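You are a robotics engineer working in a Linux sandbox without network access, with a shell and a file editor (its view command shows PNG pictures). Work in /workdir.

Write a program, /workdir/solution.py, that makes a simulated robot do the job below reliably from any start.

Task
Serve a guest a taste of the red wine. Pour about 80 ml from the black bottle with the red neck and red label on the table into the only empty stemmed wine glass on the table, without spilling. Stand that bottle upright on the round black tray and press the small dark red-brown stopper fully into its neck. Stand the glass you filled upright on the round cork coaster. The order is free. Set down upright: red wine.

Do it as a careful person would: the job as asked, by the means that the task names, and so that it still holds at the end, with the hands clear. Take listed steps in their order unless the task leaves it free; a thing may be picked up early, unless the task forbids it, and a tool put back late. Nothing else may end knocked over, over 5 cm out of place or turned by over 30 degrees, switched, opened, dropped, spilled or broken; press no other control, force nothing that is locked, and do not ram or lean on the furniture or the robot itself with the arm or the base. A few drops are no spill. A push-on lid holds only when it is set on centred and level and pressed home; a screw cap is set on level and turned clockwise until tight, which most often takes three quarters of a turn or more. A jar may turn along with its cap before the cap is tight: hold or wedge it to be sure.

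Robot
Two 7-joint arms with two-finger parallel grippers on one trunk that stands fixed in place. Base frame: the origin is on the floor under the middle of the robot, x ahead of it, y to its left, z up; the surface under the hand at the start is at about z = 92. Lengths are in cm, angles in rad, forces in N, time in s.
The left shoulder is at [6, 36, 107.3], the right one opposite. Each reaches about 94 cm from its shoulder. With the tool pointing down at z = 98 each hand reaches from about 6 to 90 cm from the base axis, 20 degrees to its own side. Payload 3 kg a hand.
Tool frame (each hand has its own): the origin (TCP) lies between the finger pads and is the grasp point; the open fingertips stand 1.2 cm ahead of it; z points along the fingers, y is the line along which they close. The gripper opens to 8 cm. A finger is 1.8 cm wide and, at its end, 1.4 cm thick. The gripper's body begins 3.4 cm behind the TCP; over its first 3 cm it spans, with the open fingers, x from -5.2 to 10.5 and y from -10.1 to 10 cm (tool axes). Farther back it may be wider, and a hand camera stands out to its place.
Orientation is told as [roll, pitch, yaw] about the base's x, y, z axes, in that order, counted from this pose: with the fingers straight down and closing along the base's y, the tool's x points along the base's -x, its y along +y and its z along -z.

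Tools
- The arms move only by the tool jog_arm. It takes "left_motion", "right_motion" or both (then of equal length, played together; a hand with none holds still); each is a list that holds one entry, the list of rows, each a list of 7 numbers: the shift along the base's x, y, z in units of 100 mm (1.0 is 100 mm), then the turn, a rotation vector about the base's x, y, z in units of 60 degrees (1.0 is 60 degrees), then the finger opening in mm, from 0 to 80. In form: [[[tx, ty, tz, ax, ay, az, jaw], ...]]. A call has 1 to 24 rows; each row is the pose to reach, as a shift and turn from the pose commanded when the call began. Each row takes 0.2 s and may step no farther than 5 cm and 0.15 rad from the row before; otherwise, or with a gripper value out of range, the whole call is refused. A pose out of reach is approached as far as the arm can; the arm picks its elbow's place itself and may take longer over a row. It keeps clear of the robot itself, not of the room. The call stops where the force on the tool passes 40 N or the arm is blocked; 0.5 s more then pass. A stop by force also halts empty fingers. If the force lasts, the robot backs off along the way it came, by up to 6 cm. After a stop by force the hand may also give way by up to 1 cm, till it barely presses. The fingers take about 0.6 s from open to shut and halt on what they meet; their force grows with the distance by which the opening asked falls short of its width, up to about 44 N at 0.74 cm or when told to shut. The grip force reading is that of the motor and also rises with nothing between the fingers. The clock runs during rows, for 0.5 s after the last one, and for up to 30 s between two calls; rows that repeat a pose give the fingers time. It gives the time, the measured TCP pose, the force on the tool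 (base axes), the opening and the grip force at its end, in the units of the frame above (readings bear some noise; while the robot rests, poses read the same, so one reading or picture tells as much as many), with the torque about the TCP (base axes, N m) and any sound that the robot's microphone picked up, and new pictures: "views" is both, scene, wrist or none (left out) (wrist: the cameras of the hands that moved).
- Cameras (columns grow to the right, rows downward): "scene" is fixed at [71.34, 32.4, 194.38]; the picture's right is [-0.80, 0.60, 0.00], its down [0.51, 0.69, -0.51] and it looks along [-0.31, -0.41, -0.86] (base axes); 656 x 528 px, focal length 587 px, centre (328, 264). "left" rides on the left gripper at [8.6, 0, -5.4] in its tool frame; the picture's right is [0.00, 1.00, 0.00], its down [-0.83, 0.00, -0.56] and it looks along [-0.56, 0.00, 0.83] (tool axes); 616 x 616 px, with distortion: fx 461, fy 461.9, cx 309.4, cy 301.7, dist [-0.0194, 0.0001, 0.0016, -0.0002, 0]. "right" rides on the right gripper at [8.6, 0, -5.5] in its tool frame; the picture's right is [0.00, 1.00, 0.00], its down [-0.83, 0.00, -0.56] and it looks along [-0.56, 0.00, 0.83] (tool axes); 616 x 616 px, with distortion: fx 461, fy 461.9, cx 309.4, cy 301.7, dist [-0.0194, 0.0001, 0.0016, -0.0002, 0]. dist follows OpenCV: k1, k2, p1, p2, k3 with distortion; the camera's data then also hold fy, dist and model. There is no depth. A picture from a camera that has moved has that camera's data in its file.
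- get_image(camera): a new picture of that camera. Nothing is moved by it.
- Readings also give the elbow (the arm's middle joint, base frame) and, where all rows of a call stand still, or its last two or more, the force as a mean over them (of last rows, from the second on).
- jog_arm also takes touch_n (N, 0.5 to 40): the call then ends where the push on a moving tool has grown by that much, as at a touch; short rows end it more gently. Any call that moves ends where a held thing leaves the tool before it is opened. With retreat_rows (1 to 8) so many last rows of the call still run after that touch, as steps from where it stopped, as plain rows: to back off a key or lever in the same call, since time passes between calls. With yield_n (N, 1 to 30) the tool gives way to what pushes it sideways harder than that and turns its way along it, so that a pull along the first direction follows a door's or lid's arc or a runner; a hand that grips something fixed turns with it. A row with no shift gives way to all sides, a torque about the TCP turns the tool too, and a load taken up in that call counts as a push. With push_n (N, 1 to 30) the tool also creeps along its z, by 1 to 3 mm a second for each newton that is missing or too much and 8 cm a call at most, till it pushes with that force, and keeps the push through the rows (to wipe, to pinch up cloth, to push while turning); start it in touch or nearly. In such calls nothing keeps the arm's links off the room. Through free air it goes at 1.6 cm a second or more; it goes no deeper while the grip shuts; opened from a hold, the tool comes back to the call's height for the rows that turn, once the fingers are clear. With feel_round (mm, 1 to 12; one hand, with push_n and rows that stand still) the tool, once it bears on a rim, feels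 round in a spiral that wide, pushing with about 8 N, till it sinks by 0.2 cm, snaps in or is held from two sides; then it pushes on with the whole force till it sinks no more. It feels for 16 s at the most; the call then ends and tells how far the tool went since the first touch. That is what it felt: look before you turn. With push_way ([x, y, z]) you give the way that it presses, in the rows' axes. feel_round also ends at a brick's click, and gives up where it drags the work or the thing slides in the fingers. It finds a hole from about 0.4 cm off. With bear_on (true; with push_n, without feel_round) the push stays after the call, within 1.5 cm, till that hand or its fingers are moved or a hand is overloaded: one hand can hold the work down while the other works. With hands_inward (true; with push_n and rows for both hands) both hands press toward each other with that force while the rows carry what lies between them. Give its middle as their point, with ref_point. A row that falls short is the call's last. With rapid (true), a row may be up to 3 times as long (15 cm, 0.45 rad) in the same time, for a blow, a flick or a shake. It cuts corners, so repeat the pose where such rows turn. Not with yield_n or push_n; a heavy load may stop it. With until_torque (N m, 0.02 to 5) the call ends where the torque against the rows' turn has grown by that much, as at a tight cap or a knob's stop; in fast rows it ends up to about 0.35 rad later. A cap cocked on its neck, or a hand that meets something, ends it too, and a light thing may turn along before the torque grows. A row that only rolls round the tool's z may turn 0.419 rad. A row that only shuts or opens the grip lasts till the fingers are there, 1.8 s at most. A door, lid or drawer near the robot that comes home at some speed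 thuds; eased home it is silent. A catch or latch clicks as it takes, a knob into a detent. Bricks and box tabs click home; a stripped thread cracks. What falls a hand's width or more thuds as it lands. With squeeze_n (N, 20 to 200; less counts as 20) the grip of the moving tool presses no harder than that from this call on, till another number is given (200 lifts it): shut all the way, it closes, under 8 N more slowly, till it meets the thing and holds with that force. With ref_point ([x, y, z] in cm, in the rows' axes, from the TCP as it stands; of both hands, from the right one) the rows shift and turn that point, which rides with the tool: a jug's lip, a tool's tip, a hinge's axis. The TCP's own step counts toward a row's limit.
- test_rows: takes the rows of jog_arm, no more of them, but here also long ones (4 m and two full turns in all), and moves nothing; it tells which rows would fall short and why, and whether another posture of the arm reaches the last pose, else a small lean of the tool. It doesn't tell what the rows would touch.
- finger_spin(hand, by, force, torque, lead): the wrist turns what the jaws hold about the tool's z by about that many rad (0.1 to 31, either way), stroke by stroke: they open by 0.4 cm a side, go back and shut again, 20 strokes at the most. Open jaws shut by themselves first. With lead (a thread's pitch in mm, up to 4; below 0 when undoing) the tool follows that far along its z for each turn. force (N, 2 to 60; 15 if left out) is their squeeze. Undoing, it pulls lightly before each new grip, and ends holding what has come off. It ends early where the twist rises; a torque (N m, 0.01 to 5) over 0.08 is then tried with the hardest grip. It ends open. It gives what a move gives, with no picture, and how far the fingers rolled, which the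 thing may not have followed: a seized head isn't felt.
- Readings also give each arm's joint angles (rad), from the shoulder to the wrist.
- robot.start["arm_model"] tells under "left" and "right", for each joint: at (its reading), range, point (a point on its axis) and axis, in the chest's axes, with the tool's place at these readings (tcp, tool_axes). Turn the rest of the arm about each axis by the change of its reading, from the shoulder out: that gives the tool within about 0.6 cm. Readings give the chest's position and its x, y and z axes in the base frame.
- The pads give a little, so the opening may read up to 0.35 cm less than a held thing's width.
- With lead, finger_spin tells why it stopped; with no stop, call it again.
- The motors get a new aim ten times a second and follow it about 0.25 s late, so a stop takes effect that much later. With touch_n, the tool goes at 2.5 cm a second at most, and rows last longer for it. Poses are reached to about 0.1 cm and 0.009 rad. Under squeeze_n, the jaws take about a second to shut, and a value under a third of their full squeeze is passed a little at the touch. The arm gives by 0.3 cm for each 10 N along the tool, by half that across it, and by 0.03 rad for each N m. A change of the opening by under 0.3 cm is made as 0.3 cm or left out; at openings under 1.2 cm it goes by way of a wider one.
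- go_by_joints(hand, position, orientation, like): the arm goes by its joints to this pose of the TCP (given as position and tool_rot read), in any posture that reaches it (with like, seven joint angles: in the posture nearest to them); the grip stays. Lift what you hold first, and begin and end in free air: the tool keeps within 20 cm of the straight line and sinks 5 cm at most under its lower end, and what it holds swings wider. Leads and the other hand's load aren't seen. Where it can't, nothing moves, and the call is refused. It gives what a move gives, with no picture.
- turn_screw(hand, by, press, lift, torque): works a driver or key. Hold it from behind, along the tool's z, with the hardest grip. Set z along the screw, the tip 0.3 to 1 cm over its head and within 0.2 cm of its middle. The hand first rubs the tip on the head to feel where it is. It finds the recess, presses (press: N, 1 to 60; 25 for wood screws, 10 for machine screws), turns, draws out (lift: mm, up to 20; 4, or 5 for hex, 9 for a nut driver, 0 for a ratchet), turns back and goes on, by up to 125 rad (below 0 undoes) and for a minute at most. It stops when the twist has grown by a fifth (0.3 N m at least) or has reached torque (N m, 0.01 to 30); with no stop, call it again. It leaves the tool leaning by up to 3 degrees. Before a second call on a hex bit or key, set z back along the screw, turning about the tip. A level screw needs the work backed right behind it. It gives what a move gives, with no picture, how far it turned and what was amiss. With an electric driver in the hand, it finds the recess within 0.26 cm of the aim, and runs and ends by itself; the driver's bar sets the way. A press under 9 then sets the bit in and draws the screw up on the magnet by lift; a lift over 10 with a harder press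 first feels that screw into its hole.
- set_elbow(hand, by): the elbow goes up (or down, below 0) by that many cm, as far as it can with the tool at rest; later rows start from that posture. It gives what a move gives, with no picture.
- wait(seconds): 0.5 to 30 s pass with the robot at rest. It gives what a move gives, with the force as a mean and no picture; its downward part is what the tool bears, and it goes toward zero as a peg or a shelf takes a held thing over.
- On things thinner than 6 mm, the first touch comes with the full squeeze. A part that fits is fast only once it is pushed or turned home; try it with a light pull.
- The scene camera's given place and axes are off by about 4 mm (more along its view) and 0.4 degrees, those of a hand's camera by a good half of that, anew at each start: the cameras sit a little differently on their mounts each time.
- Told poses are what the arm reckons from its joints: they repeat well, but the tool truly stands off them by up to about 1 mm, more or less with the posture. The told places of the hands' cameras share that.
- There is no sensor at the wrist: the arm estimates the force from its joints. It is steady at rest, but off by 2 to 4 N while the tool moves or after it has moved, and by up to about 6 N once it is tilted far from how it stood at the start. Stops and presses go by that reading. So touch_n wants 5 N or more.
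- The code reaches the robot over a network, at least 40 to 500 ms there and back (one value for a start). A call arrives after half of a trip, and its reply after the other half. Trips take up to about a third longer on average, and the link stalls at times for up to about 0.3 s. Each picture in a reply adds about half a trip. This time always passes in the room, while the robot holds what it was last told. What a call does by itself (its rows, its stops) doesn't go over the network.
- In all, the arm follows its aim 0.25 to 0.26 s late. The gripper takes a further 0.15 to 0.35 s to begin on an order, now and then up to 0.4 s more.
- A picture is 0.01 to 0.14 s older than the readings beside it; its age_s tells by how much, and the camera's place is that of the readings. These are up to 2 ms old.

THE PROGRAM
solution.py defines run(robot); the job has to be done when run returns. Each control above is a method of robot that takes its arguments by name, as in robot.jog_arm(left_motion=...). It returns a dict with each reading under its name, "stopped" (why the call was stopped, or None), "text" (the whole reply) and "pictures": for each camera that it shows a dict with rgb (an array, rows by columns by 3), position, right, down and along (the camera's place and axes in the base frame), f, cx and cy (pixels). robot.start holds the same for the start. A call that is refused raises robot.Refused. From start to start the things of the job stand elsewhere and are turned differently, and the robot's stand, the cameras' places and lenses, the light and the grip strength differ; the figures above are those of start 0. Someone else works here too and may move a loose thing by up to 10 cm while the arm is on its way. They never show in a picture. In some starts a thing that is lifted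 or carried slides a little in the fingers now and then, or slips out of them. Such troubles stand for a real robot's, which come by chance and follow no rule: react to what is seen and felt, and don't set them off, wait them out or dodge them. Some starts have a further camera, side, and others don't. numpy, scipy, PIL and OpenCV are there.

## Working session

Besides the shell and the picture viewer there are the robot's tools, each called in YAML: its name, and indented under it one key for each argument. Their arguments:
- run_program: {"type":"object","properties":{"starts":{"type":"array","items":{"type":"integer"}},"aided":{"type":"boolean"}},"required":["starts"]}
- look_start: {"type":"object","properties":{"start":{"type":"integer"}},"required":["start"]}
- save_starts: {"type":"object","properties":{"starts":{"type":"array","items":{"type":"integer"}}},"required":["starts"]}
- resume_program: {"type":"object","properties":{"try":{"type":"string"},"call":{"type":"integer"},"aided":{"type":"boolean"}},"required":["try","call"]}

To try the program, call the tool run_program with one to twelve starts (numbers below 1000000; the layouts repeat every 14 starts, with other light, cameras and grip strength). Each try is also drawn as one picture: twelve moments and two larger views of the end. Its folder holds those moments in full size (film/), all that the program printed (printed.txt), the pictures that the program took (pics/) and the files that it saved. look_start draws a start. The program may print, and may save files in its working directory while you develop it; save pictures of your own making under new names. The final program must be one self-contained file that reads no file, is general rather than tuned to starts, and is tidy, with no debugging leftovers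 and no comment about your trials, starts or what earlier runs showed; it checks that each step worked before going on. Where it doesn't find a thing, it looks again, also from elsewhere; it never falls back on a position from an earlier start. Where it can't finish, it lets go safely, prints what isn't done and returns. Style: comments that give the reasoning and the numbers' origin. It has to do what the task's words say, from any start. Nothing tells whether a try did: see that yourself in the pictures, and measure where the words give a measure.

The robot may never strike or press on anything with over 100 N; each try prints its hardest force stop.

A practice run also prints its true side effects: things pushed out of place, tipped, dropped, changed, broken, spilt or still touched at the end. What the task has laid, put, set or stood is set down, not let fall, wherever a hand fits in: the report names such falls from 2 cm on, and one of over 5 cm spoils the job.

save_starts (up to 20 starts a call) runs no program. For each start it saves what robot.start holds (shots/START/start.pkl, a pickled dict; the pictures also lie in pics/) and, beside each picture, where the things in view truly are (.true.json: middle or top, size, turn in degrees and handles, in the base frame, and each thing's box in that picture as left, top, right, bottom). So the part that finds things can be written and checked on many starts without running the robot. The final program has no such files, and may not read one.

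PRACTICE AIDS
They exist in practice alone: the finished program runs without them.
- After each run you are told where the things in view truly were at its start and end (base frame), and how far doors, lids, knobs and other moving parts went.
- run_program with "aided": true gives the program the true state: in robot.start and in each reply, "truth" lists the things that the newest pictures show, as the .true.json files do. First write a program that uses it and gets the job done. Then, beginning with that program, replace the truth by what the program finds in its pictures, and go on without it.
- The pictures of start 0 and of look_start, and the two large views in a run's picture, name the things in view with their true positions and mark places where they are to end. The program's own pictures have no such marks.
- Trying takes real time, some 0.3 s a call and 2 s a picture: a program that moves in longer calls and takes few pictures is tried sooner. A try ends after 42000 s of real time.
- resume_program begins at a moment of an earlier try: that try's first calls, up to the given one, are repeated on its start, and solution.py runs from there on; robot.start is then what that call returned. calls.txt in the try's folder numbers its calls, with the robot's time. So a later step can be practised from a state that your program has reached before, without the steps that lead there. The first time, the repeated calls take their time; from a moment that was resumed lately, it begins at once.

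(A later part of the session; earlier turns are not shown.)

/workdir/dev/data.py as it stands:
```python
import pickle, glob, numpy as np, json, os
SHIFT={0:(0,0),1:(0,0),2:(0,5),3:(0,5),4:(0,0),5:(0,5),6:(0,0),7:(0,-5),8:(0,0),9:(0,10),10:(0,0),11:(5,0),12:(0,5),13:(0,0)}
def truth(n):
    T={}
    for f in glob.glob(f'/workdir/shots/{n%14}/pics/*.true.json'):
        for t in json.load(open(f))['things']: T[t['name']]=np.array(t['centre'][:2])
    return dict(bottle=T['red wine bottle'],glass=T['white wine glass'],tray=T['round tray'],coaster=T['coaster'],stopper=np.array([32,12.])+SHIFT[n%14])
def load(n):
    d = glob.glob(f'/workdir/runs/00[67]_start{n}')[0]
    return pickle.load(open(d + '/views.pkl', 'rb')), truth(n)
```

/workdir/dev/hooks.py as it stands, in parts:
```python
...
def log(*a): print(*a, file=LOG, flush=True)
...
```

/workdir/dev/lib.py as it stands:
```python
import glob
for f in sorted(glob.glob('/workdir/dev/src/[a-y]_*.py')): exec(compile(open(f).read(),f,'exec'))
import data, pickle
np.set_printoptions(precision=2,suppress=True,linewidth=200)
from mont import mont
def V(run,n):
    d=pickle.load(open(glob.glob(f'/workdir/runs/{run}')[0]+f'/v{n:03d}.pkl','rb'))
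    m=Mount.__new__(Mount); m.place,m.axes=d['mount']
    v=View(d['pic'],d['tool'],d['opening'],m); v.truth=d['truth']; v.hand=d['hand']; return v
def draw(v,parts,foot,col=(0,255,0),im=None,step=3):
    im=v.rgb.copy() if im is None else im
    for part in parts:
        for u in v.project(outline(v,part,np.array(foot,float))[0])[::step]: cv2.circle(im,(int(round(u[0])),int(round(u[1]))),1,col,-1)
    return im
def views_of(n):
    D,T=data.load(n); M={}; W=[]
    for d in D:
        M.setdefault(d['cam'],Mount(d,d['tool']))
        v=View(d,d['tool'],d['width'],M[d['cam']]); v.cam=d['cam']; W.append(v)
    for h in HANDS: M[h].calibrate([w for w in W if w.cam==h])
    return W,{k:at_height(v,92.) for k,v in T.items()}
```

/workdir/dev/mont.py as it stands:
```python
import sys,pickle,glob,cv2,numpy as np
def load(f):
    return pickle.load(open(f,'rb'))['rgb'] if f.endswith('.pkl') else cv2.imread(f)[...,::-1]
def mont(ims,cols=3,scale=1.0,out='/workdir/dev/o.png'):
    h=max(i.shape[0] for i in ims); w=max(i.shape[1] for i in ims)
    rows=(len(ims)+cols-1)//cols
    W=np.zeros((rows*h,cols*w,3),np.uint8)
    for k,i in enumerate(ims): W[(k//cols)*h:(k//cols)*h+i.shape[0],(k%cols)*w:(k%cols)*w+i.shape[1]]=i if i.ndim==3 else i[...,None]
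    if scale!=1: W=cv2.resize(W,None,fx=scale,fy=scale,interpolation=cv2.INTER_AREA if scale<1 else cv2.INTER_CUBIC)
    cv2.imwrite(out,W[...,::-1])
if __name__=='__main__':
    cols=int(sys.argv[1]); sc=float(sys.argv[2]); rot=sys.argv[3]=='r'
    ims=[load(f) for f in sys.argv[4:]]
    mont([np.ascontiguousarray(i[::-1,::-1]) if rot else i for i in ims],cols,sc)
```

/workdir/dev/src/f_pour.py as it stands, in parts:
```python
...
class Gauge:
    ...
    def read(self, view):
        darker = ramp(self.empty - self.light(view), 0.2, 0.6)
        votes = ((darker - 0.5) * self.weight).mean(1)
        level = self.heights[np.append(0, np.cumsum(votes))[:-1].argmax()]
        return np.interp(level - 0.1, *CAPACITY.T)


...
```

run_program:
  starts: [0,2,3,5,6,7,8,9,10,11,12,13]
  aided: true

```text
start 0: the program ran to its end; ended at 232 s after 126 calls; force stops 0; side effects: none; picture: runs/016_start0/film.png
truly, at the start (base frame, cm): red wine bottle middle [71.6, -8.0, 108.6], turned -160.0 degrees; white wine glass middle [73.3, 3.6, 102.6], turned -91.0 degrees; round tray middle [50.3, 2.2, 93.2], turned -88.0 degrees; coaster middle [27.5, -27.7, 92.3], turned 16.0 degrees
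truly, at the end (base frame, cm): red wine bottle middle [49.3, -3.3, 109.0], turned -139.0 degrees; white wine glass middle [51.5, 9.6, 103.0], turned -96.0 degrees; round tray middle [50.3, 2.2, 93.2], turned -88.0 degrees; coaster middle [27.5, -27.7, 92.3], turned 16.0 degrees; red wine stopper middle [49.3, -3.3, 125.6], turned -84.0 degrees; dark chocolate middle [52.1, -24.9, 93.3], turned 109.0 degrees; dark chocolate middle [55.1, -26.1, 93.3], turned 23.0 degrees; dark chocolate middle [50.9, -27.9, 93.3], turned -157.0 degrees; small dish middle [53.0, -27.0, 93.0], turned -90.0 degrees; dark chocolate middle [53.9, -29.1, 93.3], turned -66.0 degrees; red wine glass middle [86.0, -9.2, 102.8], turned -90.0 degrees
TROUBLE 232 the left arm didn't get there: it fell short

start 2: the program ran to its end; ended at 263 s after 122 calls; force stops 0; side effects: none; picture: runs/016_start2/film.png
truly, at the start (base frame, cm): red wine bottle middle [72.9, -25.3, 108.6], turned 119.0 degrees; white wine glass middle [75.1, 23.5, 102.6], turned -114.0 degrees; round tray middle [53.3, 13.0, 93.2], turned -90.0 degrees; coaster middle [31.5, -9.4, 92.3], turned 16.0 degrees
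truly, at the end (base frame, cm): red wine bottle middle [53.2, 6.7, 109.0], turned 168.0 degrees; white wine glass middle [53.5, 20.5, 103.0], turned -122.0 degrees; round tray middle [53.2, 13.0, 93.2], turned -90.0 degrees; coaster middle [31.5, -9.4, 92.3], turned 16.0 degrees; red wine stopper middle [53.2, 6.7, 125.6], turned -86.0 degrees; red wine glass middle [86.0, -4.2, 102.8], turned -90.0 degrees; dark chocolate middle [52.1, -19.9, 93.3], turned 109.0 degrees
TROUBLE 263 the left arm didn't get there: it fell short

start 3: the program ran to its end; ended at 106 s after 52 calls; force stops 0; side effects: none; picture: runs/016_start3/film.png
truly, at the start (base frame, cm): red wine bottle middle [79.3, -27.3, 108.6], turned 174.0 degrees; white wine glass middle [75.5, 8.1, 102.6], turned -151.0 degrees; round tray middle [53.3, 13.0, 93.2], turned -90.0 degrees; coaster middle [32.0, -29.7, 92.3], turned -23.0 degrees
truly, at the end (base frame, cm): red wine bottle middle [79.3, -27.3, 108.6], turned 174.0 degrees; white wine glass middle [53.7, 20.6, 103.0], turned -146.0 degrees; round tray middle [53.3, 13.0, 93.2], turned -90.0 degrees; coaster middle [32.0, -29.7, 92.3], turned -23.0 degrees; red wine glass middle [86.0, -4.2, 102.8], turned -90.0 degrees; wine decanter middle [78.5, -41.5, 103.4], turned -90.0 degrees
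TROUBLE 105 the bottle isn't to be seen under the hand

start 5: the program ran to its end; ended at 236 s after 142 calls; force stops 0; side effects: none; picture: runs/016_start5/film.png
truly, at the start (base frame, cm): red wine bottle middle [86.4, -24.0, 108.6], turned 18.0 degrees; white wine glass middle [76.3, 19.1, 102.6], turned -9.0 degrees; round tray middle [53.3, 13.0, 93.2], turned -90.0 degrees; coaster middle [29.8, 5.0, 92.3], turned -130.0 degrees
truly, at the end (base frame, cm): red wine bottle middle [52.6, 6.9, 109.0], turned 53.0 degrees; white wine glass middle [53.7, 20.7, 103.0], turned -14.0 degrees; round tray middle [53.2, 13.0, 93.2], turned -90.0 degrees; coaster middle [29.8, 5.0, 92.3], turned -130.0 degrees; red wine stopper middle [52.6, 6.9, 125.6], turned -86.0 degrees; red wine glass middle [86.0, -4.2, 102.8], turned -90.0 degrees; dark chocolate middle [52.1, -19.9, 93.3], turned 109.0 degrees
TROUBLE 236 the left arm didn't get there: it fell short

start 6: the program ran to its end; ended at 241 s after 134 calls; force stops 0; side effects: none; picture: runs/016_start6/film.png
truly, at the start (base frame, cm): red wine bottle middle [66.5, -16.3, 108.6], turned -115.0 degrees; white wine glass middle [74.1, 15.4, 102.6], turned 90.0 degrees; round tray middle [53.2, 8.0, 93.2], turned -90.0 degrees; coaster middle [25.7, -5.0, 92.3], turned -57.0 degrees
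truly, at the end (base frame, cm): red wine bottle middle [52.4, 1.9, 109.0], turned -97.0 degrees; white wine glass middle [54.1, 15.8, 103.0], turned 84.0 degrees; round tray middle [53.2, 8.0, 93.2], turned -90.0 degrees; coaster middle [25.7, -5.0, 92.3], turned -57.0 degrees; red wine stopper middle [52.4, 1.9, 125.6], turned -79.0 degrees; red wine glass middle [86.0, -9.2, 102.8], turned -90.0 degrees; dark chocolate middle [52.1, -24.9, 93.3], turned 109.0 degrees
TROUBLE 241 the left arm didn't get there: it fell short

start 7: the program ran to its end; ended at 223 s after 130 calls; force stops 0; side effects: none; picture: runs/016_start7/film.png
truly, at the start (base frame, cm): red wine bottle middle [86.1, -34.3, 108.6], turned -3.0 degrees; white wine glass middle [63.9, -18.6, 102.6], turned -98.0 degrees; round tray middle [61.6, 7.7, 93.2], turned -92.0 degrees; coaster middle [37.1, -27.6, 92.3], turned -89.0 degrees
truly, at the end (base frame, cm): red wine bottle middle [60.4, 1.5, 109.0], turned 14.0 degrees; white wine glass middle [63.0, 15.3, 103.0], turned -74.0 degrees; round tray middle [61.6, 7.7, 93.2], turned -92.0 degrees; coaster middle [37.1, -27.6, 92.3], turned -89.0 degrees; red wine stopper middle [60.4, 1.5, 125.6], turned -74.0 degrees; red wine glass middle [86.0, -14.2, 102.8], turned -90.0 degrees; sparkling wine bottle middle [88.0, 18.4, 107.2], turned -90.0 degrees; bottle cloth middle [95.9, 2.2, 102.2], its own corners [[99.8, 11.5, 92.3], [87.2, -1.7, 92.6], [91.8, -10.2, 93.9], [107.1, 5.7, 94.3]], 46% lying open
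TROUBLE 223 the left arm didn't get there: it fell short

start 8: the program ran to its end; ended at 205 s after 119 calls; force stops 0; side effects: none; picture: runs/016_start8/film.png
truly, at the start (base frame, cm): red wine bottle middle [72.4, -19.7, 108.6], turned 147.0 degrees; white wine glass middle [74.0, 0.4, 102.6], turned -90.0 degrees; round tray middle [52.7, 1.9, 93.2], turned -177.0 degrees; coaster middle [26.9, -30.2, 92.3], turned 35.0 degrees
truly, at the end (base frame, cm): red wine bottle middle [51.2, -3.9, 109.0], turned 168.0 degrees; white wine glass middle [54.0, 9.6, 103.0], turned -91.0 degrees; round tray middle [52.7, 1.9, 93.2], turned -177.0 degrees; coaster middle [26.9, -30.2, 92.3], turned 35.0 degrees; red wine stopper middle [51.2, -3.9, 125.6], turned -89.0 degrees; dark chocolate middle [52.1, -24.9, 93.3], turned 109.0 degrees; dark chocolate middle [55.1, -26.1, 93.3], turned 23.0 degrees; red wine glass middle [86.0, -9.2, 102.8], turned -90.0 degrees; small dish middle [53.0, -27.0, 93.0], turned -90.0 degrees; dark chocolate middle [50.9, -27.9, 93.3], turned -157.0 degrees; dark chocolate middle [53.9, -29.1, 93.3], turned -66.0 degrees
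truly, parts that move: right table drawer slides from 0 (shut) to 340 (open) mm: 0 at the start, 0 to 0 on the way, 0 at the end; left table drawer slides from 0 (shut) to 340 (open) mm: 0 at the start, 0 to 0 on the way, 0 at the end
TROUBLE 205 the left arm didn't get there: it fell short

start 9: the program ran to its end; ended at 259 s after 131 calls; force stops 0; side effects: none; picture: runs/016_start9/film.png
truly, at the start (base frame, cm): red wine bottle middle [85.0, -11.7, 108.6], turned 113.0 degrees; white wine glass middle [77.7, 14.5, 102.6], turned -5.0 degrees; round tray middle [55.3, 20.0, 93.2], turned 94.0 degrees; coaster middle [30.2, 4.6, 92.3], turned -132.0 degrees
truly, at the end (base frame, cm): red wine bottle middle [55.3, 14.4, 109.0], turned 142.0 degrees; white wine glass middle [55.3, 27.8, 103.0], turned 2.0 degrees; round tray middle [55.3, 20.0, 93.2], turned 94.0 degrees; coaster middle [30.2, 4.6, 92.3], turned -132.0 degrees; red wine stopper middle [49.3, 18.4, 94.0], turned 11.0 degrees; red wine glass middle [86.0, 0.8, 102.8], turned -90.0 degrees
TROUBLE 259 the left arm didn't get there: it fell short

start 10: the program ran to its end; ended at 276 s after 138 calls; force stops 0; side effects: none; picture: runs/016_start10/film.png
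truly, at the start (base frame, cm): red wine bottle middle [75.0, -1.8, 108.6], turned -163.0 degrees; white wine glass middle [74.5, 10.6, 102.6], turned 169.0 degrees; round tray middle [53.2, 8.0, 93.2], turned -90.0 degrees; coaster middle [25.9, -10.0, 92.3], turned 151.0 degrees; jar lid middle [51.2, 43.3, 98.1], turned -96.0 degrees; dark chocolate middle [52.1, -24.9, 93.3], turned 109.0 degrees; aroma jar middle [51.2, 43.3, 95.2], turned -96.0 degrees
truly, at the end (base frame, cm): red wine bottle middle [52.4, 2.1, 109.0], turned -152.0 degrees; white wine glass middle [54.1, 15.3, 103.0], turned 153.0 degrees; round tray middle [53.3, 8.0, 93.2], turned -90.0 degrees; coaster middle [25.9, -10.0, 92.3], turned 151.0 degrees; red wine stopper middle [52.4, 2.1, 125.6], turned -83.0 degrees; red wine glass middle [86.0, -9.2, 102.8], turned -90.0 degrees
TROUBLE 276 the left arm didn't get there: it fell short

start 11: the program ran to its end; ended at 19 s after 11 calls; force stops 0; side effects: none; picture: runs/016_start11/film.png
truly, at the start (base frame, cm): red wine bottle middle [74.7, -23.2, 108.6], turned 151.0 degrees; white wine glass middle [81.2, 1.8, 102.6], turned -96.0 degrees; round tray middle [57.8, 10.2, 93.2], turned -103.0 degrees; coaster middle [32.0, -33.2, 92.3], turned 31.0 degrees
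truly, at the end (base frame, cm): red wine bottle middle [74.7, -23.2, 108.6], turned 151.0 degrees; white wine glass middle [81.2, 1.8, 102.6], turned -96.0 degrees; round tray middle [57.8, 10.2, 93.2], turned -103.0 degrees; coaster middle [32.0, -33.2, 92.3], turned 31.0 degrees
TROUBLE 19 the left arm finds no way to [ 81.   2. 138.]

start 12: the program ran to its end; ended at 209 s after 122 calls; force stops 0; side effects: none; picture: runs/016_start12/film.png
truly, at the start (base frame, cm): red wine bottle middle [55.4, -7.1, 108.6], turned 81.0 degrees; white wine glass middle [74.4, 17.9, 102.6], turned 101.0 degrees; round tray middle [51.1, 14.4, 93.2], turned -87.0 degrees; coaster middle [28.1, -17.6, 92.3], turned -154.0 degrees; dark chocolate middle [52.1, -19.9, 93.3], turned 109.0 degrees; dark chocolate middle [50.9, -22.9, 93.3], turned -157.0 degrees; dark chocolate middle [55.1, -21.1, 93.3], turned 23.0 degrees; small dish middle [53.0, -22.0, 93.0], turned -90.0 degrees
truly, at the end (base frame, cm): red wine bottle middle [51.0, 8.5, 109.0], turned 96.0 degrees; white wine glass middle [51.1, 22.0, 103.0], turned 98.0 degrees; round tray middle [51.1, 14.4, 93.2], turned -87.0 degrees; coaster middle [28.1, -17.6, 92.3], turned -154.0 degrees; red wine stopper middle [51.0, 8.5, 125.6], turned -86.0 degrees; red wine glass middle [86.0, -4.2, 102.8], turned -90.0 degrees
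TROUBLE 209 the left arm didn't get there: it fell short

start 13: the program ran to its end; ended at 136 s after 68 calls; force stops 0; side effects: bar tray was pushed out of place; red bottle is still touched; picture: runs/016_start13/film.png
truly, at the start (base frame, cm): red wine bottle middle [79.5, -30.0, 108.6], turned -169.0 degrees; white wine glass middle [70.7, -13.5, 102.6], turned 153.0 degrees; round tray middle [53.2, 8.0, 93.2], turned -90.0 degrees; coaster middle [33.5, -30.2, 92.3], turned -45.0 degrees
truly, at the end (base frame, cm): red wine bottle middle [49.5, 7.8, 108.9], turned -112.0 degrees; white wine glass middle [49.0, 28.8, 103.0], turned 180.0 degrees; round tray middle [45.9, 21.6, 93.2], turned -107.0 degrees; coaster middle [33.5, -30.2, 92.3], turned -45.0 degrees; red wine stopper middle [32.0, 12.0, 93.7], turned -90.0 degrees; jar lid middle [51.2, 43.3, 98.1], turned -96.0 degrees; aroma jar middle [51.2, 43.3, 95.2], turned -96.0 degrees
TROUBLE 135 something is in the way under the bottle
```

```bash
cd /workdir/runs; for s in 0 2 5 6 7 8 9 10 12; do echo "=== $s"; awk '/STEP stopper/{p=1} p' 016_start$s/log.txt | grep -E "plug|pushed|proud|snap|TROUBLE|stopper \[" | cut -c1-170; tail -3 016_start$s/log.txt | cut -c1-200; done
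```

```text
=== 0
   v028 stopper [32.07 12.16 92.  ] score 0.361  err [0.07 0.16 0.  ] 0.0
   v029 stopper [32.05 12.16 92.  ] score 0.285  err [0.05 0.16 0.  ] 0.0
   v030 stopper [31.93 12.14 92.  ] score 0.184  err [-0.07  0.14  0.  ] 0.0
   v031 plug [ 0.03 -0.04 -3.1   0.06 -0.08] score 0.000 
 220.3 jog_ l [ 49.29  -3.13 127.28] q[ 0.7  0.1  0.1  1.4 -0.   1.6  0.3] F[-1.  4. -1.] w3.04 {'push_n': 25}   [('heard', 'snap')]
   v032 pushed [1.56] score 1.000 
   v032 proud [-0.09] score 0.000 
TROUBLE the left arm didn't get there: it fell short
   v032 proud [-0.09] score 0.000 
 231.6 jog_ l [ 49.47  -3.27 128.83] q[ 0.7  0.1  0.1  1.3 -0.   1.7  0.3] F[-0.  1. -0.] w0.0    
TROUBLE the left arm didn't get there: it fell short
=== 2
   v028 stopper [32.27 16.74 92.  ] score 0.377  err [ 0.27 -0.26  0.  ] 0.0
   v029 stopper [32.18 16.89 92.  ] score 0.316  err [ 0.18 -0.11  0.  ] 0.0
   v030 stopper [32.08 16.98 92.  ] score 0.191  err [ 0.08 -0.02  0.  ] 0.0
   v031 plug [ 0.07 -0.04 -3.1  -0.1   0.54] score 0.000 
 249.1 jog_ l [ 53.24   6.63 127.07] q[0.5 0.1 0.  1.3 0.  1.8 0.2] F[ 3. -2. 25.] w3.07 {'push_n': 25}   [('heard', 'snap')]
   v032 pushed [1.37] score 1.000 
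   v032 proud [0.06] score 0.000 
TROUBLE the left arm didn't get there: it fell short
   v032 proud [0.06] score 0.000 
 263.2 jog_ l [ 53.29   6.53 129.21] q[0.5 0.2 0.  1.2 0.  1.9 0.3] F[-0. -1.  1.] w0.0    
TROUBLE the left arm didn't get there: it fell short
=== 5
   v028 stopper [31.85 16.79 92.  ] score 0.386  err [-0.15 -0.21  0.  ] 0.0
   v029 stopper [32.   16.91 92.  ] score 0.311  err [-0.   -0.09  0.  ] 0.0
   v030 stopper [32.02 16.95 92.  ] score 0.192  err [ 0.02 -0.05  0.  ] 0.0
   v031 plug [ 0.17 -0.04 -3.1  -0.08  0.13] score 0.000 
   v032 pushed [2.98] score 0.000 
   v032 plug [ 0.1  -0.02 -2.98  0.14 -0.03] score 0.000 
   v033 pushed [2.96] score 0.000 
   v033 plug [ 0.08 -0.01 -2.96  0.1  -0.02] score 0.000 
   v034 pushed [2.26] score 0.000 
   v034 plug [-0.25  0.17 -2.26 -0.18 -0.04] score 0.000 
   v035 pushed [1.34] score 1.000 
 234.7 jog_ l [ 52.21   6.92 128.66] q[0.5 0.1 0.  1.3 0.  1.9 0.3] F[ 1.  1. 31.] w0.0 {'push_n': 30}   [('heard', 'snap')]
   v035 proud [0.06] score 0.000 
TROUBLE the left arm didn't get there: it fell short
   v035 proud [0.06] score 0.000 
 235.7 jog_ l [ 52.43   6.97 129.09] q[0.5 0.2 0.  1.3 0.  1.9 0.3] F[-0.  2.  0.] w0.0    
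TROUBLE the left arm didn't get there: it fell short
=== 6
   v028 stopper [31.86 11.9  92.  ] score 0.363  err [-0.14 -0.1   0.  ] 0.0
   v029 stopper [32.02 11.96 92.  ] score 0.283  err [ 0.02 -0.04  0.  ] 0.0
   v030 stopper [32.01 12.   92.  ] score 0.195  err [0.01 0.   0.  ] 0.0
   v031 plug [ 0.18 -0.07 -3.1  -0.12  0.16] score 0.000 
   v032 pushed [3.04] score 0.000 
   v032 plug [ 0.12 -0.07 -3.04  0.11 -0.03] score 0.000 
   v033 pushed [3.02] score 0.000 
   v033 plug [ 0.08 -0.02 -3.02  0.04 -0.05] score 0.000 
   v034 pushed [1.89] score 0.000 
   v034 plug [-0.2   0.16 -1.89  0.12 -0.11] score 0.000 
 235.9 jog_ l [ 52.59   1.76 126.84] q[0.6 0.1 0.  1.5 0.  1.6 0.3] F[ 0.  3. 25.] w3.06 {'push_n': 25}   [('heard', 'snap')]
   v035 pushed [1.14] score 1.000 
TROUBLE the left arm didn't get there: it fell short
 239.8 jog_ l [ 52.65   1.8  126.87] q[0.6 0.1 0.  1.5 0.  1.6 0.3] F[1. 1. 0.] w8.0    
 240.9 jog_ l [ 52.35   1.79 129.02] q[ 0.6  0.1  0.   1.4 -0.   1.7  0.3] F[-0.  2. -1.] w8.0    
TROUBLE the left arm didn't get there: it fell short
=== 7
   v028 stopper [31.84  7.08 92.  ] score 0.228  err [-0.16  0.08  0.  ] 0.0
   v029 stopper [32.04  6.93 92.  ] score 0.242  err [ 0.04 -0.07  0.  ] 0.0
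   v030 stopper [31.87  7.03 92.  ] score 0.102  err [-0.13  0.03  0.  ] 0.0
   v031 plug [ 0.25 -0.1  -3.1  -0.16  0.34] score 0.000 
   v032 pushed [3.07] score 0.000 
   v032 plug [ 0.19 -0.1  -3.07  0.16 -0.06] score 0.000 
   v033 pushed [3.03] score 0.000 
   v033 plug [ 0.13  0.05 -3.03  0.11 -0.13] score 0.000 
 218.4 jog_ l [ 60.32   1.33 126.94] q[ 0.6  0.2 -0.   1.4 -0.   1.4  0.3] F[ 2. -1. 26.] w3.06 {'push_n': 25}   [('heard', 'snap')]
   v034 pushed [1.24] score 1.000 
TROUBLE the left arm didn't get there: it fell short
 221.9 jog_ l [ 60.37   1.32 126.89] q[ 0.6  0.2 -0.   1.4 -0.   1.4  0.3] F[ 2. -2.  1.] w7.96    
 222.8 jog_ l [ 60.48   1.26 129.08] q[ 0.6  0.2 -0.   1.2 -0.   1.5  0.3] F[ 3. -1. -0.] w7.96    
TROUBLE the left arm didn't get there: it fell short
=== 8
   v028 stopper [31.93 12.02 92.  ] score 0.357  err [-0.07  0.02  0.  ] 0.0
   v029 stopper [32.05 12.01 92.  ] score 0.267  err [0.05 0.01 0.  ] 0.0
   v030 stopper [32.01 12.   92.  ] score 0.182  err [ 0.01 -0.    0.  ] 0.0
   v031 plug [ 0.18 -0.09 -3.1   0.09  0.16] score 0.000 
 200.5 jog_ l [ 51.14  -3.85 127.04] q[ 0.6  0.2  0.1  1.3 -0.   1.6  0.3] F[ 3. -3. 25.] w3.08 {'push_n': 25}   [('heard', 'snap')]
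   v032 pushed [1.33] score 1.000 
TROUBLE the left arm didn't get there: it fell short
 203.7 jog_ l [ 51.15  -3.85 127.04] q[ 0.6  0.2  0.1  1.3 -0.   1.6  0.3] F[-1. -1. -1.] w7.94    
 204.7 jog_ l [ 51.36  -3.91 129.08] q[ 0.6  0.2  0.1  1.2 -0.   1.7  0.3] F[-2.  0. -1.] w7.94    
TROUBLE the left arm didn't get there: it fell short
=== 9
   v028 stopper [31.96 22.05 92.  ] score 0.374  err [-0.04  0.05  0.  ] 0.0
   v029 stopper [32.04 22.01 92.  ] score 0.341  err [0.04 0.01 0.  ] 0.0
   v030 stopper [32.08 22.01 92.  ] score 0.200  err [0.08 0.01 0.  ] 0.0
   v031 plug [ 0.05  0.07 -3.1   0.04 -0.05] score 0.000 
   v032 pushed [3.02] score 0.000 
   v032 plug [-0.05  0.12 -3.02  0.09 -0.02] score 0.000 
   v033 pushed [3.01] score 0.000 
   v033 plug [-0.09  0.16 -3.01  0.07 -0.04] score 0.000 
   v034 pushed [3.01] score 1.000 
TROUBLE the left arm didn't get there: it fell short
 258.2 jog_ l [ 55.61  14.21 128.72] q[0.4 0.1 0.  1.3 0.  1.9 0.3] F[0. 2. 1.] w8.0    [('heard', 'thud')]
 259.2 jog_ l [ 55.4   14.3  129.36] q[0.4 0.1 0.  1.3 0.  1.9 0.3] F[-0.  1. -2.] w8.0    
TROUBLE the left arm didn't get there: it fell short
=== 10
   v028 stopper [32.04 11.98 92.  ] score 0.346  err [ 0.04 -0.02  0.  ] 0.0
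   v029 stopper [32.02 11.99 92.  ] score 0.274  err [ 0.02 -0.01  0.  ] 0.0
   v030 stopper [31.94 12.01 92.  ] score 0.186  err [-0.06  0.01  0.  ] 0.0
   v031 plug [ 0.22 -0.11 -3.1  -0.23  0.11] score 0.000 
   v032 pushed [3.05] score 0.000 
   v032 plug [ 0.21 -0.09 -3.05  0.16 -0.07] score 0.000 
   v033 pushed [3.02] score 0.000 
   v033 plug [ 0.15 -0.07 -3.02  0.13 -0.03] score 0.000 
   v034 pushed [2.95] score 0.000 
   v034 plug [-0.02 -0.05 -2.95  0.05 -0.01] score 0.000 
 270.5 jog_ l [ 52.46   2.08 126.97] q[ 0.6  0.1  0.   1.5 -0.   1.6  0.3] F[-1. -3. 25.] w3.06 {'push_n': 25}   [('heard', 'snap')]
   v035 pushed [1.27] score 1.000 
TROUBLE the left arm didn't get there: it fell short
 274.8 jog_ l [ 52.49   2.07 126.98] q[ 0.6  0.1  0.   1.5 -0.   1.6  0.3] F[ 1. -2.  2.] w7.96    
 276.0 jog_ l [ 52.38   2.01 129.3 ] q[ 0.6  0.1  0.   1.4 -0.   1.7  0.3] F[ 0. -1.  0.] w7.96    
TROUBLE the left arm didn't get there: it fell short
=== 12
   v028 stopper [31.93 17.   92.  ] score 0.405  err [-0.07  0.    0.  ] 0.0
   v029 stopper [31.99 16.99 92.  ] score 0.334  err [-0.01 -0.01  0.  ] 0.0
   v030 stopper [31.98 16.97 92.  ] score 0.234  err [-0.02 -0.03  0.  ] 0.0
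   v031 plug [ 0.02 -0.1  -3.1   0.11  0.07] score 0.000 
 197.8 jog_ l [ 51.03   8.44 127.02] q[0.5 0.  0.  1.5 0.  1.8 0.2] F[-2. -2. 26.] w3.1 {'push_n': 25}   [('heard', 'snap')]
   v032 pushed [1.32] score 1.000 
   v032 proud [0.07] score 0.000 
TROUBLE the left arm didn't get there: it fell short
   v032 proud [0.07] score 0.000 
 208.8 jog_ l [ 51.06   8.44 129.07] q[0.5 0.1 0.  1.4 0.  1.9 0.3] F[-2.  0.  1.] w0.0    
TROUBLE the left arm didn't get there: it fell short
```

```bash
cd /workdir/runs; tail -14 016_start0/log.txt | cut -c1-220; echo; tail -12 016_start3/log.txt | cut -c1-200; echo; tail -40 016_start13/log.txt | cut -c1-200; echo; tail 016_start11/log.txt | cut -c1-200; tail -5 016_start0/calls.txt; grep -i -E "moved|slip|someone" 016_start*/printed.txt 016_start*/calls.txt | head
```

```text
 212.4 jog_ l [ 49.28  -3.11 132.35] q[ 0.7  0.2  0.1  1.2 -0.   1.8  0.3] F[ 1.  2. -1.] w3.04    
   v031 bottle [49.24 -3.15 92.4 ] score 0.149  err [-0.06  0.15  0.  ] 0.0
   v031 plug [ 0.03 -0.04 -3.1   0.06 -0.08] score 0.000 
 215.1 jog_ l [ 49.38  -3.31 132.31] q[ 0.7  0.2  0.1  1.2 -0.   1.8  0.3] F[ 2.  2. -1.] w3.04    
 217.3 jog_ l [ 49.32  -3.1  129.21] q[ 0.7  0.1  0.1  1.3 -0.   1.7  0.3] F[-0.  2. -1.] w3.04 {'touch_n': 6}   
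 220.3 jog_ l [ 49.29  -3.13 127.28] q[ 0.7  0.1  0.1  1.4 -0.   1.6  0.3] F[-1.  4. -1.] w3.04 {'push_n': 25}   [('heard', 'snap')]
   v032 pushed [1.56] score 1.000 
 223.3 jog_ l [ 49.28  -3.12 127.39] q[ 0.7  0.1  0.1  1.4 -0.   1.6  0.3] F[-1.  3. -1.] w8.0    
 224.3 jog_ l [ 49.36  -3.19 130.6 ] q[ 0.7  0.2  0.1  1.3 -0.   1.7  0.3] F[ 0.  2. -1.] w8.0    
 226.3 jog_ l [ 49.37  -3.18 130.6 ] q[ 0.7  0.2  0.1  1.3 -0.   1.7  0.3] F[ 0.  2. -1.] w0.0    
 230.5 jog_ l [ 49.24  -3.12 128.51] q[ 0.7  0.1  0.1  1.4 -0.   1.6  0.3] F[ 1.  0. 30.] w0.0 {'push_n': 30}   
   v032 proud [-0.09] score 0.000 
 231.6 jog_ l [ 49.47  -3.27 128.83] q[ 0.7  0.1  0.1  1.3 -0.   1.7  0.3] F[-0.  1. -0.] w0.0    
TROUBLE the left arm didn't get there: it fell short

   v012 glass [53.74 20.68 92.4 ] score 0.045  err [0.04 0.08 0.  ] 0.0
  85.1 swing2 r ok [ 76.02 -24.86 138.   -38.25  15.   180.  ] q[ 0.2  0.1  0.1  1.5 -1.3  1.  -1.6] like[ 0.3  0.1  0.1  1.5 -1.3  1.  -1.6]
   v014 bottle [ 78.52 -26.86  92.  ] score 0.020  err [-0.78  0.44  0.  ] 0.0
  90.0 jog_ r [ 75.44 -24.27 129.54] q[ 0.3  0.1  0.1  1.7 -1.4  1.  -1.4] F[ 2. -1.  0.] w7.99    
   v015 bottle [ 79.12 -27.26  92.  ] score 0.029  err [-0.18  0.04  0.  ] 0.0
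  94.2 jog_ r [ 75.92 -24.73 121.45] q[ 0.3  0.2  0.1  1.8 -1.5  0.9 -1.3] F[ 4. -0.  2.] w7.99    
   v016 bottle [ 90.13 -22.21  92.  ] score 0.015  err [10.83  5.09  0.  ] 0.0
  98.2 jog_ r [ 70.43 -20.47 121.53] q[ 0.3  0.1  0.1  1.9 -1.5  1.1 -1.2] F[ 2. -1.  1.] w7.99    
 100.2 jog_ r [ 70.53 -20.46 138.  ] q[ 0.3  0.   0.1  1.6 -1.3  1.1 -1.6] F[ 3.  0. -2.] w7.99    
 103.8 swing2 r ok [ 86.15 -21.81 138.    -5.69  15.   180.  ] q[ 0.1  0.4  0.1  1.2 -1.   0.3 -2.2] like[ 0.   0.4  0.2  1.2 -1.   0.3 -2.1]
   v018 bottle [101.58 -11.01  92.  ] score 0.000 NOT FOUND err [22.28 16.29  0.  ] 0.0
TROUBLE the bottle isn't to be seen under the hand

  47.3 jog_ l [ 70.46 -13.21 126.47] q[ 0.5  0.4  0.2  1.3 -0.1  0.6 -3.1] F[ 0. -2.  3.] w7.99    
   v008 glass [ 70.58 -13.4   92.  ] score 0.084  err [-0.12  0.1   0.  ] 0.0
  51.4 jog_ l [ 70.59 -13.38 117.05] q[ 0.5  0.5  0.1  1.5 -0.1  0.4 -3.1] F[-0. -3.  2.] w7.99    
   v009 glass [ 70.55 -13.36  92.  ] score 0.075  err [-0.15  0.14  0.  ] 0.0
  56.7 jog_ l [ 70.52 -13.37 112.48] q[ 0.5  0.5  0.1  1.5 -0.1  0.3 -3. ] F[ 0. -1.  2.] w7.99 {'touch_n': 7}   
  59.0 jog_ l [ 70.51 -13.38 112.51] q[ 0.5  0.5  0.1  1.5 -0.1  0.3 -3. ] F[ 1. -1.  2.] w7.49 {'squeeze_n': 25}   
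  61.1 jog_ l [ 70.62 -13.36 116.45] q[ 0.5  0.5  0.2  1.5 -0.1  0.4 -3.1] F[-0. -2. -1.] w7.49    
  64.4 jog_ l [ 61.95   3.04 116.53] q[ 0.6 -0.  -0.1  2.1 -0.7  0.4 -2.3] F[-2. -2.  0.] w7.49    
   v010 tray [52.97  8.15 92.  ] score 0.149  err [-0.23  0.15  0.  ] 0.0
  69.5 jog_ l [ 53.85  15.76 116.48] q[ 0.6 -0.4 -0.1  2.4 -0.9  0.6 -1.9] F[-0. -2. -1.] w7.49    
   v011 tray [52.92  8.01 92.  ] score 0.275  err [-0.28  0.01  0.  ] 0.0
  75.0 jog_ l [ 53.78  15.7  112.93] q[ 0.5 -0.4 -0.1  2.5 -1.   0.5 -1.8] F[-1. -1.  2.] w7.49 {'touch_n': 5} stopped in row 13 (left hand): the force on the tool changed by as much as was asked; the
  78.0 jog_ l [ 53.81  15.86 112.94] q[ 0.5 -0.4 -0.1  2.5 -1.   0.5 -1.8] F[-1. -1.  2.] w7.99    
  80.7 jog_ l [ 53.76  15.63 137.96] q[ 0.7 -0.4 -0.1  2.  -0.6  1.  -2.3] F[-2. -3.  1.] w7.99    
  84.0 swing2 l ok [ 43.37  22.07 138.     0.    90.    55.8 ] q[ 0.4 -0.4 -0.   1.6 -0.   1.9 -0.6] like[ 0.4 -0.4 -0.   1.6 -0.   1.9 -0.6]
   v012 tray [53.18  7.83 92.  ] score 0.426  err [-0.02 -0.17  0.  ] 0.0
   v012 glass [54.15 15.65 92.4 ] score 0.044  err [ 0.15 -0.15  0.  ] 0.0
  90.0 swing1 r ok [ 54.47 -63.88 138.02 -79.8   45.19 159.43] q[-0.3 -0.2 -0.   1.7 -0.7  1.3 -2.3] like[-0.3 -0.2 -0.   1.7 -0.7  1.3 -2.4]
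  91.9 swing0 r ok [ 68.81 -48.76 138.05 -69.95  30.27 167.01] q[-0.2  0.1  0.2  1.5 -1.   1.3 -2. ] like[ 0.   0.1  0.   1.5 -1.   1.3 -2. ]
  94.5 swing0 r ok [ 76.91 -26.52 138.   -55.14  15.   180.  ] q[ 0.3  0.3  0.1  1.2 -1.3  1.4 -1.6] like[ 0.3  0.3  0.1  1.2 -1.3  1.4 -1.6]
  94.5 swing1 r ok [ 76.91 -26.52 138.   -55.14  15.   180.  ] q[ 0.3  0.3  0.1  1.2 -1.3  1.4 -1.6] like[ 0.3  0.3  0.1  1.2 -1.3  1.4 -1.6]
  94.5 swing2 r ok [ 76.91 -26.52 138.   -55.14  15.   180.  ] q[ 0.3  0.3  0.1  1.2 -1.3  1.4 -1.6] like[ 0.3  0.3  0.1  1.2 -1.3  1.4 -1.6]
   v014 bottle [ 79.05 -28.99  92.  ] score 0.051  err [-0.45  1.01  0.  ] 0.0
  99.5 jog_ r [ 76.8  -25.58 129.44] q[ 0.3  0.3  0.1  1.5 -1.4  1.3 -1.4] F[ 7. -4.  3.] w7.99    
   v015 bottle [ 79.34 -29.61  92.  ] score 0.113  err [-0.16  0.39  0.  ] 0.0
 103.4 jog_ r [ 77.   -26.34 121.5 ] q[ 0.3  0.3  0.1  1.6 -1.4  1.3 -1.3] F[ 5. -2.  4.] w7.99    
   v016 bottle [ 79.36 -29.7   92.  ] score 0.217  err [-0.14  0.3   0.  ] 0.0
 108.4 jog_ r [ 79.41 -29.71 121.5 ] q[ 0.3  0.4  0.   1.5 -1.4  1.2 -1.3] F[ 6. -1.  1.] w7.99 {'touch_n': 7}   
 110.7 jog_ r [ 79.36 -29.64 121.49] q[ 0.3  0.4  0.   1.5 -1.4  1.2 -1.3] F[ 7. -1.  1.] w3.0 {'squeeze_n': 200}   
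 112.9 jog_ r [ 79.49 -29.79 125.25] q[ 0.3  0.4  0.   1.5 -1.4  1.2 -1.4] F[  6.  -4. -10.] w2.81    
 117.6 jog_ r [ 61.87  -7.91 125.73] q[ 0.4 -0.1  0.2  2.  -1.5  1.  -1.3] F[ 7. -2. -8.] w2.71    
   v017 tray [53.18  7.84 92.  ] score 0.446  err [-0.02 -0.16  0.  ] 0.0
 122.3 jog_ r [ 52.26   1.8  125.57] q[ 0.5 -0.2  0.3  2.1 -1.5  0.9 -1.3] F[ 6. -4. -6.] w2.74    
   v018 tray [50.07 13.33 92.  ] score 0.432  err [-0.03 -0.17  0.  ] 0.0
 126.0 jog_ r [ 49.14   7.3  125.48] q[ 0.6 -0.1  0.4  2.1 -1.4  1.  -1.3] F[ 6. -4. -5.] w2.77    
   v019 tray [47.93 17.59 92.  ] score 0.434  err [ 0.03 -0.11  0.  ] 0.0
 130.2 jog_ r [ 47.04  11.67 125.62] q[ 0.6 -0.   0.5  2.  -1.4  1.1 -1.3] F[ 2. -2. -2.] w2.77    
   v020 tray [45.86 21.54 92.  ] score 0.218  err [-0.04 -0.06  0.  ] 0.0
 134.1 jog_ r [ 47.03  11.65 125.62] q[ 0.6 -0.   0.5  2.  -1.4  1.1 -1.3] F[ 4. -1. -0.] w2.77 {'touch_n': 10} stopped in row 5 (right hand): the force on the tool changed by as much as was asked; th
TROUBLE something is in the way under the bottle

  16.8 swing2 l ok [ 66.  24. 140.   0.  54. 180.] q[ 0.3 -0.1 -0.   1.6 -0.2  1.1 -2.9] like[ 0.2 -0.1  0.   1.6 -0.2  1.1 -2.9]
  19.2 swing2 l ok [ 62.   0. 140. -20.  54. 180.] q[ 0.5  0.1  0.2  1.4 -0.2  1.1 -2.8] like[ 0.6  0.1  0.   1.4 -0.2  1.1 -2.9]
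   v006 tray [57.65 10.24 92.  ] score 0.472  err [-0.15  0.04  0.  ] 0.0
   v006 coaster [ 31.66 -33.16  92.  ] score 0.229  err [-0.34  0.04  0.  ] 0.0
   v006 stopper [36.95 12.06 92.  ] score 0.340 
   v006 bottle [ 73.98 -23.47  92.  ] score 0.031  err [-0.72 -0.27  0.  ] 0.0
   v006 glass [81.09  1.8  92.  ] score 0.018  err [-0.11  0.    0.  ] 0.0
floor 92.0 [array([ 8.86,  0.15, -5.54]), array([ 8.76, -0.17, -6.01])]
STEP serve
TROUBLE the left arm finds no way to [ 81.   2. 138.]
122 223.3 s jog_arm
123 224.3 s jog_arm
124 226.3 s jog_arm
125 230.5 s jog_arm
126 231.6 s jog_arm
```

View /workdir/runs/016_start13/film.png

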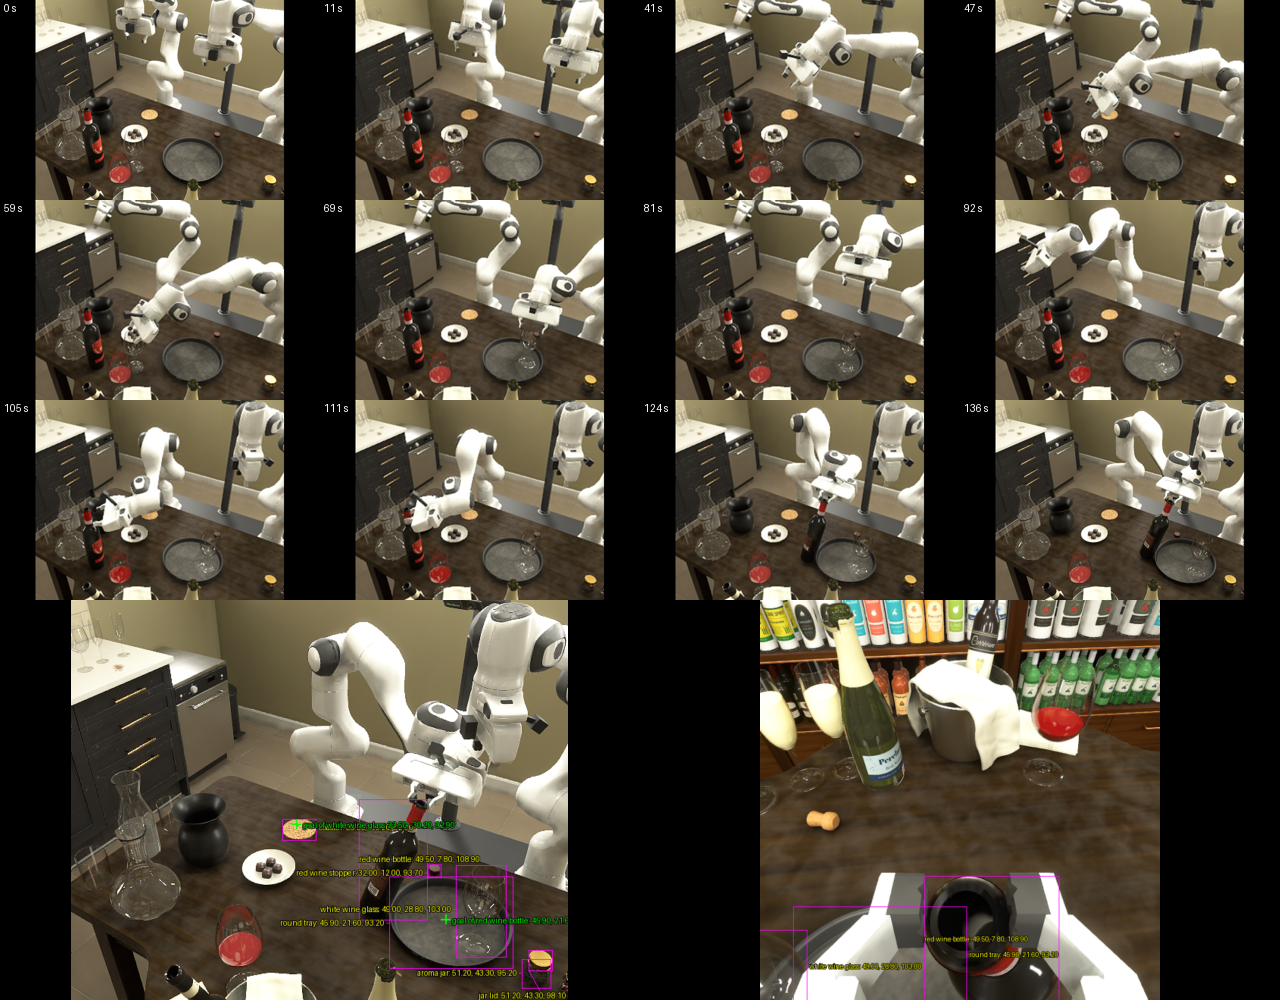

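```bash
cd /workdir/dev; cat > holds.py <<'EOF'
import re,glob,sys
for d in sorted(glob.glob('/workdir/runs/'+sys.argv[1]+'*'),key=lambda s:(s.split('_')[0],int(s.split('start')[1]))):
    try: L=open(d+'/log.txt').read().split('\n')
    except: continue
    out=[]; cur={}
    for l in L:
        m=re.match(r'\s*([\d.]+) jog_ (\w) \[([^\]]*)\] q.* F\[([^\]]*)\] w([\d.]+)(.*)',l)
        if 'TROUBLE' in l and 'hold' in l: out.append('LOST'); cur={}
        if not m: continue
        t,h,p,F,w,rest=m.groups(); z=float(p.split()[2]); w=float(w)
        if 'squeeze' in rest: cur[h]=[(z,w)]
        elif h in cur:
            if w>7.9:
                c=cur.pop(h); ws=[x[1] for x in c]; out.append(f'{h}{ws[0]:.1f}[dw{min(ws)-ws[0]:.2f} dz{c[-1][0]-c[0][0]:.2f}]')
            else: cur[h].append((z,w))
    print(d.split('/')[-1],*out,*[f'{h}:{[x[1] for x in c]}' for h,c in cur.items()])
EOF
python3 holds.py 01[2-6]; python3 - <<'EOF'
from lib import *
mont([V('016_start3',n).rgb[::-1,::-1] for n in (15,16)]+[V('016_start9',34).rgb],3)
EOF
```

```text
012_start0 l:[7.32, 7.32, 7.32]
012_start1 l7.3[dw0.00 dz0.39] l7.4[dw0.00 dz0.03] l7.4[dw0.00 dz0.05] l7.4[dw0.00 dz0.04]
012_start4 l7.4[dw-0.02 dz0.41] LOST
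012_start7 l7.4[dw0.00 dz0.41] l7.4[dw0.00 dz-0.02] l7.5[dw0.00 dz-0.01] l7.5[dw0.00 dz0.07]
012_start9 l7.4[dw0.00 dz0.41] l7.4[dw0.00 dz0.06] l7.4[dw0.00 dz0.02] l7.4[dw0.00 dz0.02]
012_start11 l7.5[dw0.00 dz0.41] l7.5[dw0.00 dz0.02] l7.5[dw0.00 dz0.01] l7.5[dw0.00 dz0.01]
013_start0 LOST l7.3[dw0.00 dz0.30] r2.9[dw0.00 dz0.46] r7.4[dw-0.04 dz0.09] l3.0[dw0.00 dz32.58]
013_start1 l7.4[dw0.00 dz0.37] r3.0[dw-0.08 dz0.86] r7.4[dw0.00 dz0.00] l3.1[dw0.00 dz30.76]
013_start4 l7.3[dw-0.24 dz1.00] r3.0[dw-0.02 dz0.81] r7.4[dw0.00 dz0.02] l3.1[dw0.00 dz31.91]
013_start7 l7.5[dw0.00 dz0.40] r2.9[dw-0.01 dz0.45] r7.4[dw0.00 dz0.01] l:[3.06, 3.06, 3.06, 3.06, 3.06, 3.06, 3.06, 3.06]
013_start9 l7.4[dw0.00 dz0.42] r:[2.96, 2.96, 2.96, 2.96]
013_start11 l7.4[dw0.00 dz0.42] r3.0[dw0.00 dz0.38] r7.5[dw0.00 dz-0.02] l:[3.07, 3.07, 3.07, 3.07, 3.07, 3.07, 3.07]
016_start0 r2.9[dw0.00 dz0.51] l7.5[dw-0.16 dz0.71] r7.4[dw-0.08 dz0.05] l3.0[dw0.00 dz32.20]
016_start2 l7.5[dw0.00 dz0.39] r2.9[dw0.00 dz0.42] r7.3[dw0.00 dz0.01] l3.1[dw0.00 dz31.99]
016_start3 l7.5[dw0.00 dz0.38]
016_start5 l7.5[dw0.00 dz0.42] r3.0[dw0.00 dz0.38] r7.3[dw0.00 dz0.02] l3.1[dw0.00 dz32.30]
016_start6 l7.5[dw0.00 dz0.42] r3.0[dw0.00 dz0.44] r7.5[dw-0.06 dz0.31] l3.1[dw-0.01 dz31.76]
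016_start7 l7.5[dw0.00 dz0.40] r3.0[dw0.00 dz0.42] r7.3[dw-0.01 dz-0.01] l3.1[dw0.00 dz31.82]
016_start8 l7.3[dw0.00 dz0.42] r3.0[dw0.00 dz0.40] r7.4[dw0.00 dz0.02] l3.1[dw0.00 dz31.92]
016_start9 l7.4[dw0.00 dz0.42] r3.0[dw0.00 dz0.42] r7.3[dw-0.01 dz0.01] l3.1[dw0.00 dz33.65]
016_start10 r3.0[dw0.00 dz0.44] l7.4[dw-0.14 dz0.68] r7.5[dw0.00 dz0.75] l3.1[dw0.00 dz31.91]
016_start11
016_start12 l7.4[dw0.00 dz0.38] r3.0[dw0.00 dz0.42] r7.5[dw0.00 dz-0.01] l3.1[dw0.00 dz31.95]
016_start13 l7.5[dw0.00 dz0.42] r:[3.0, 2.81, 2.71, 2.74, 2.77, 2.77, 2.77]
```

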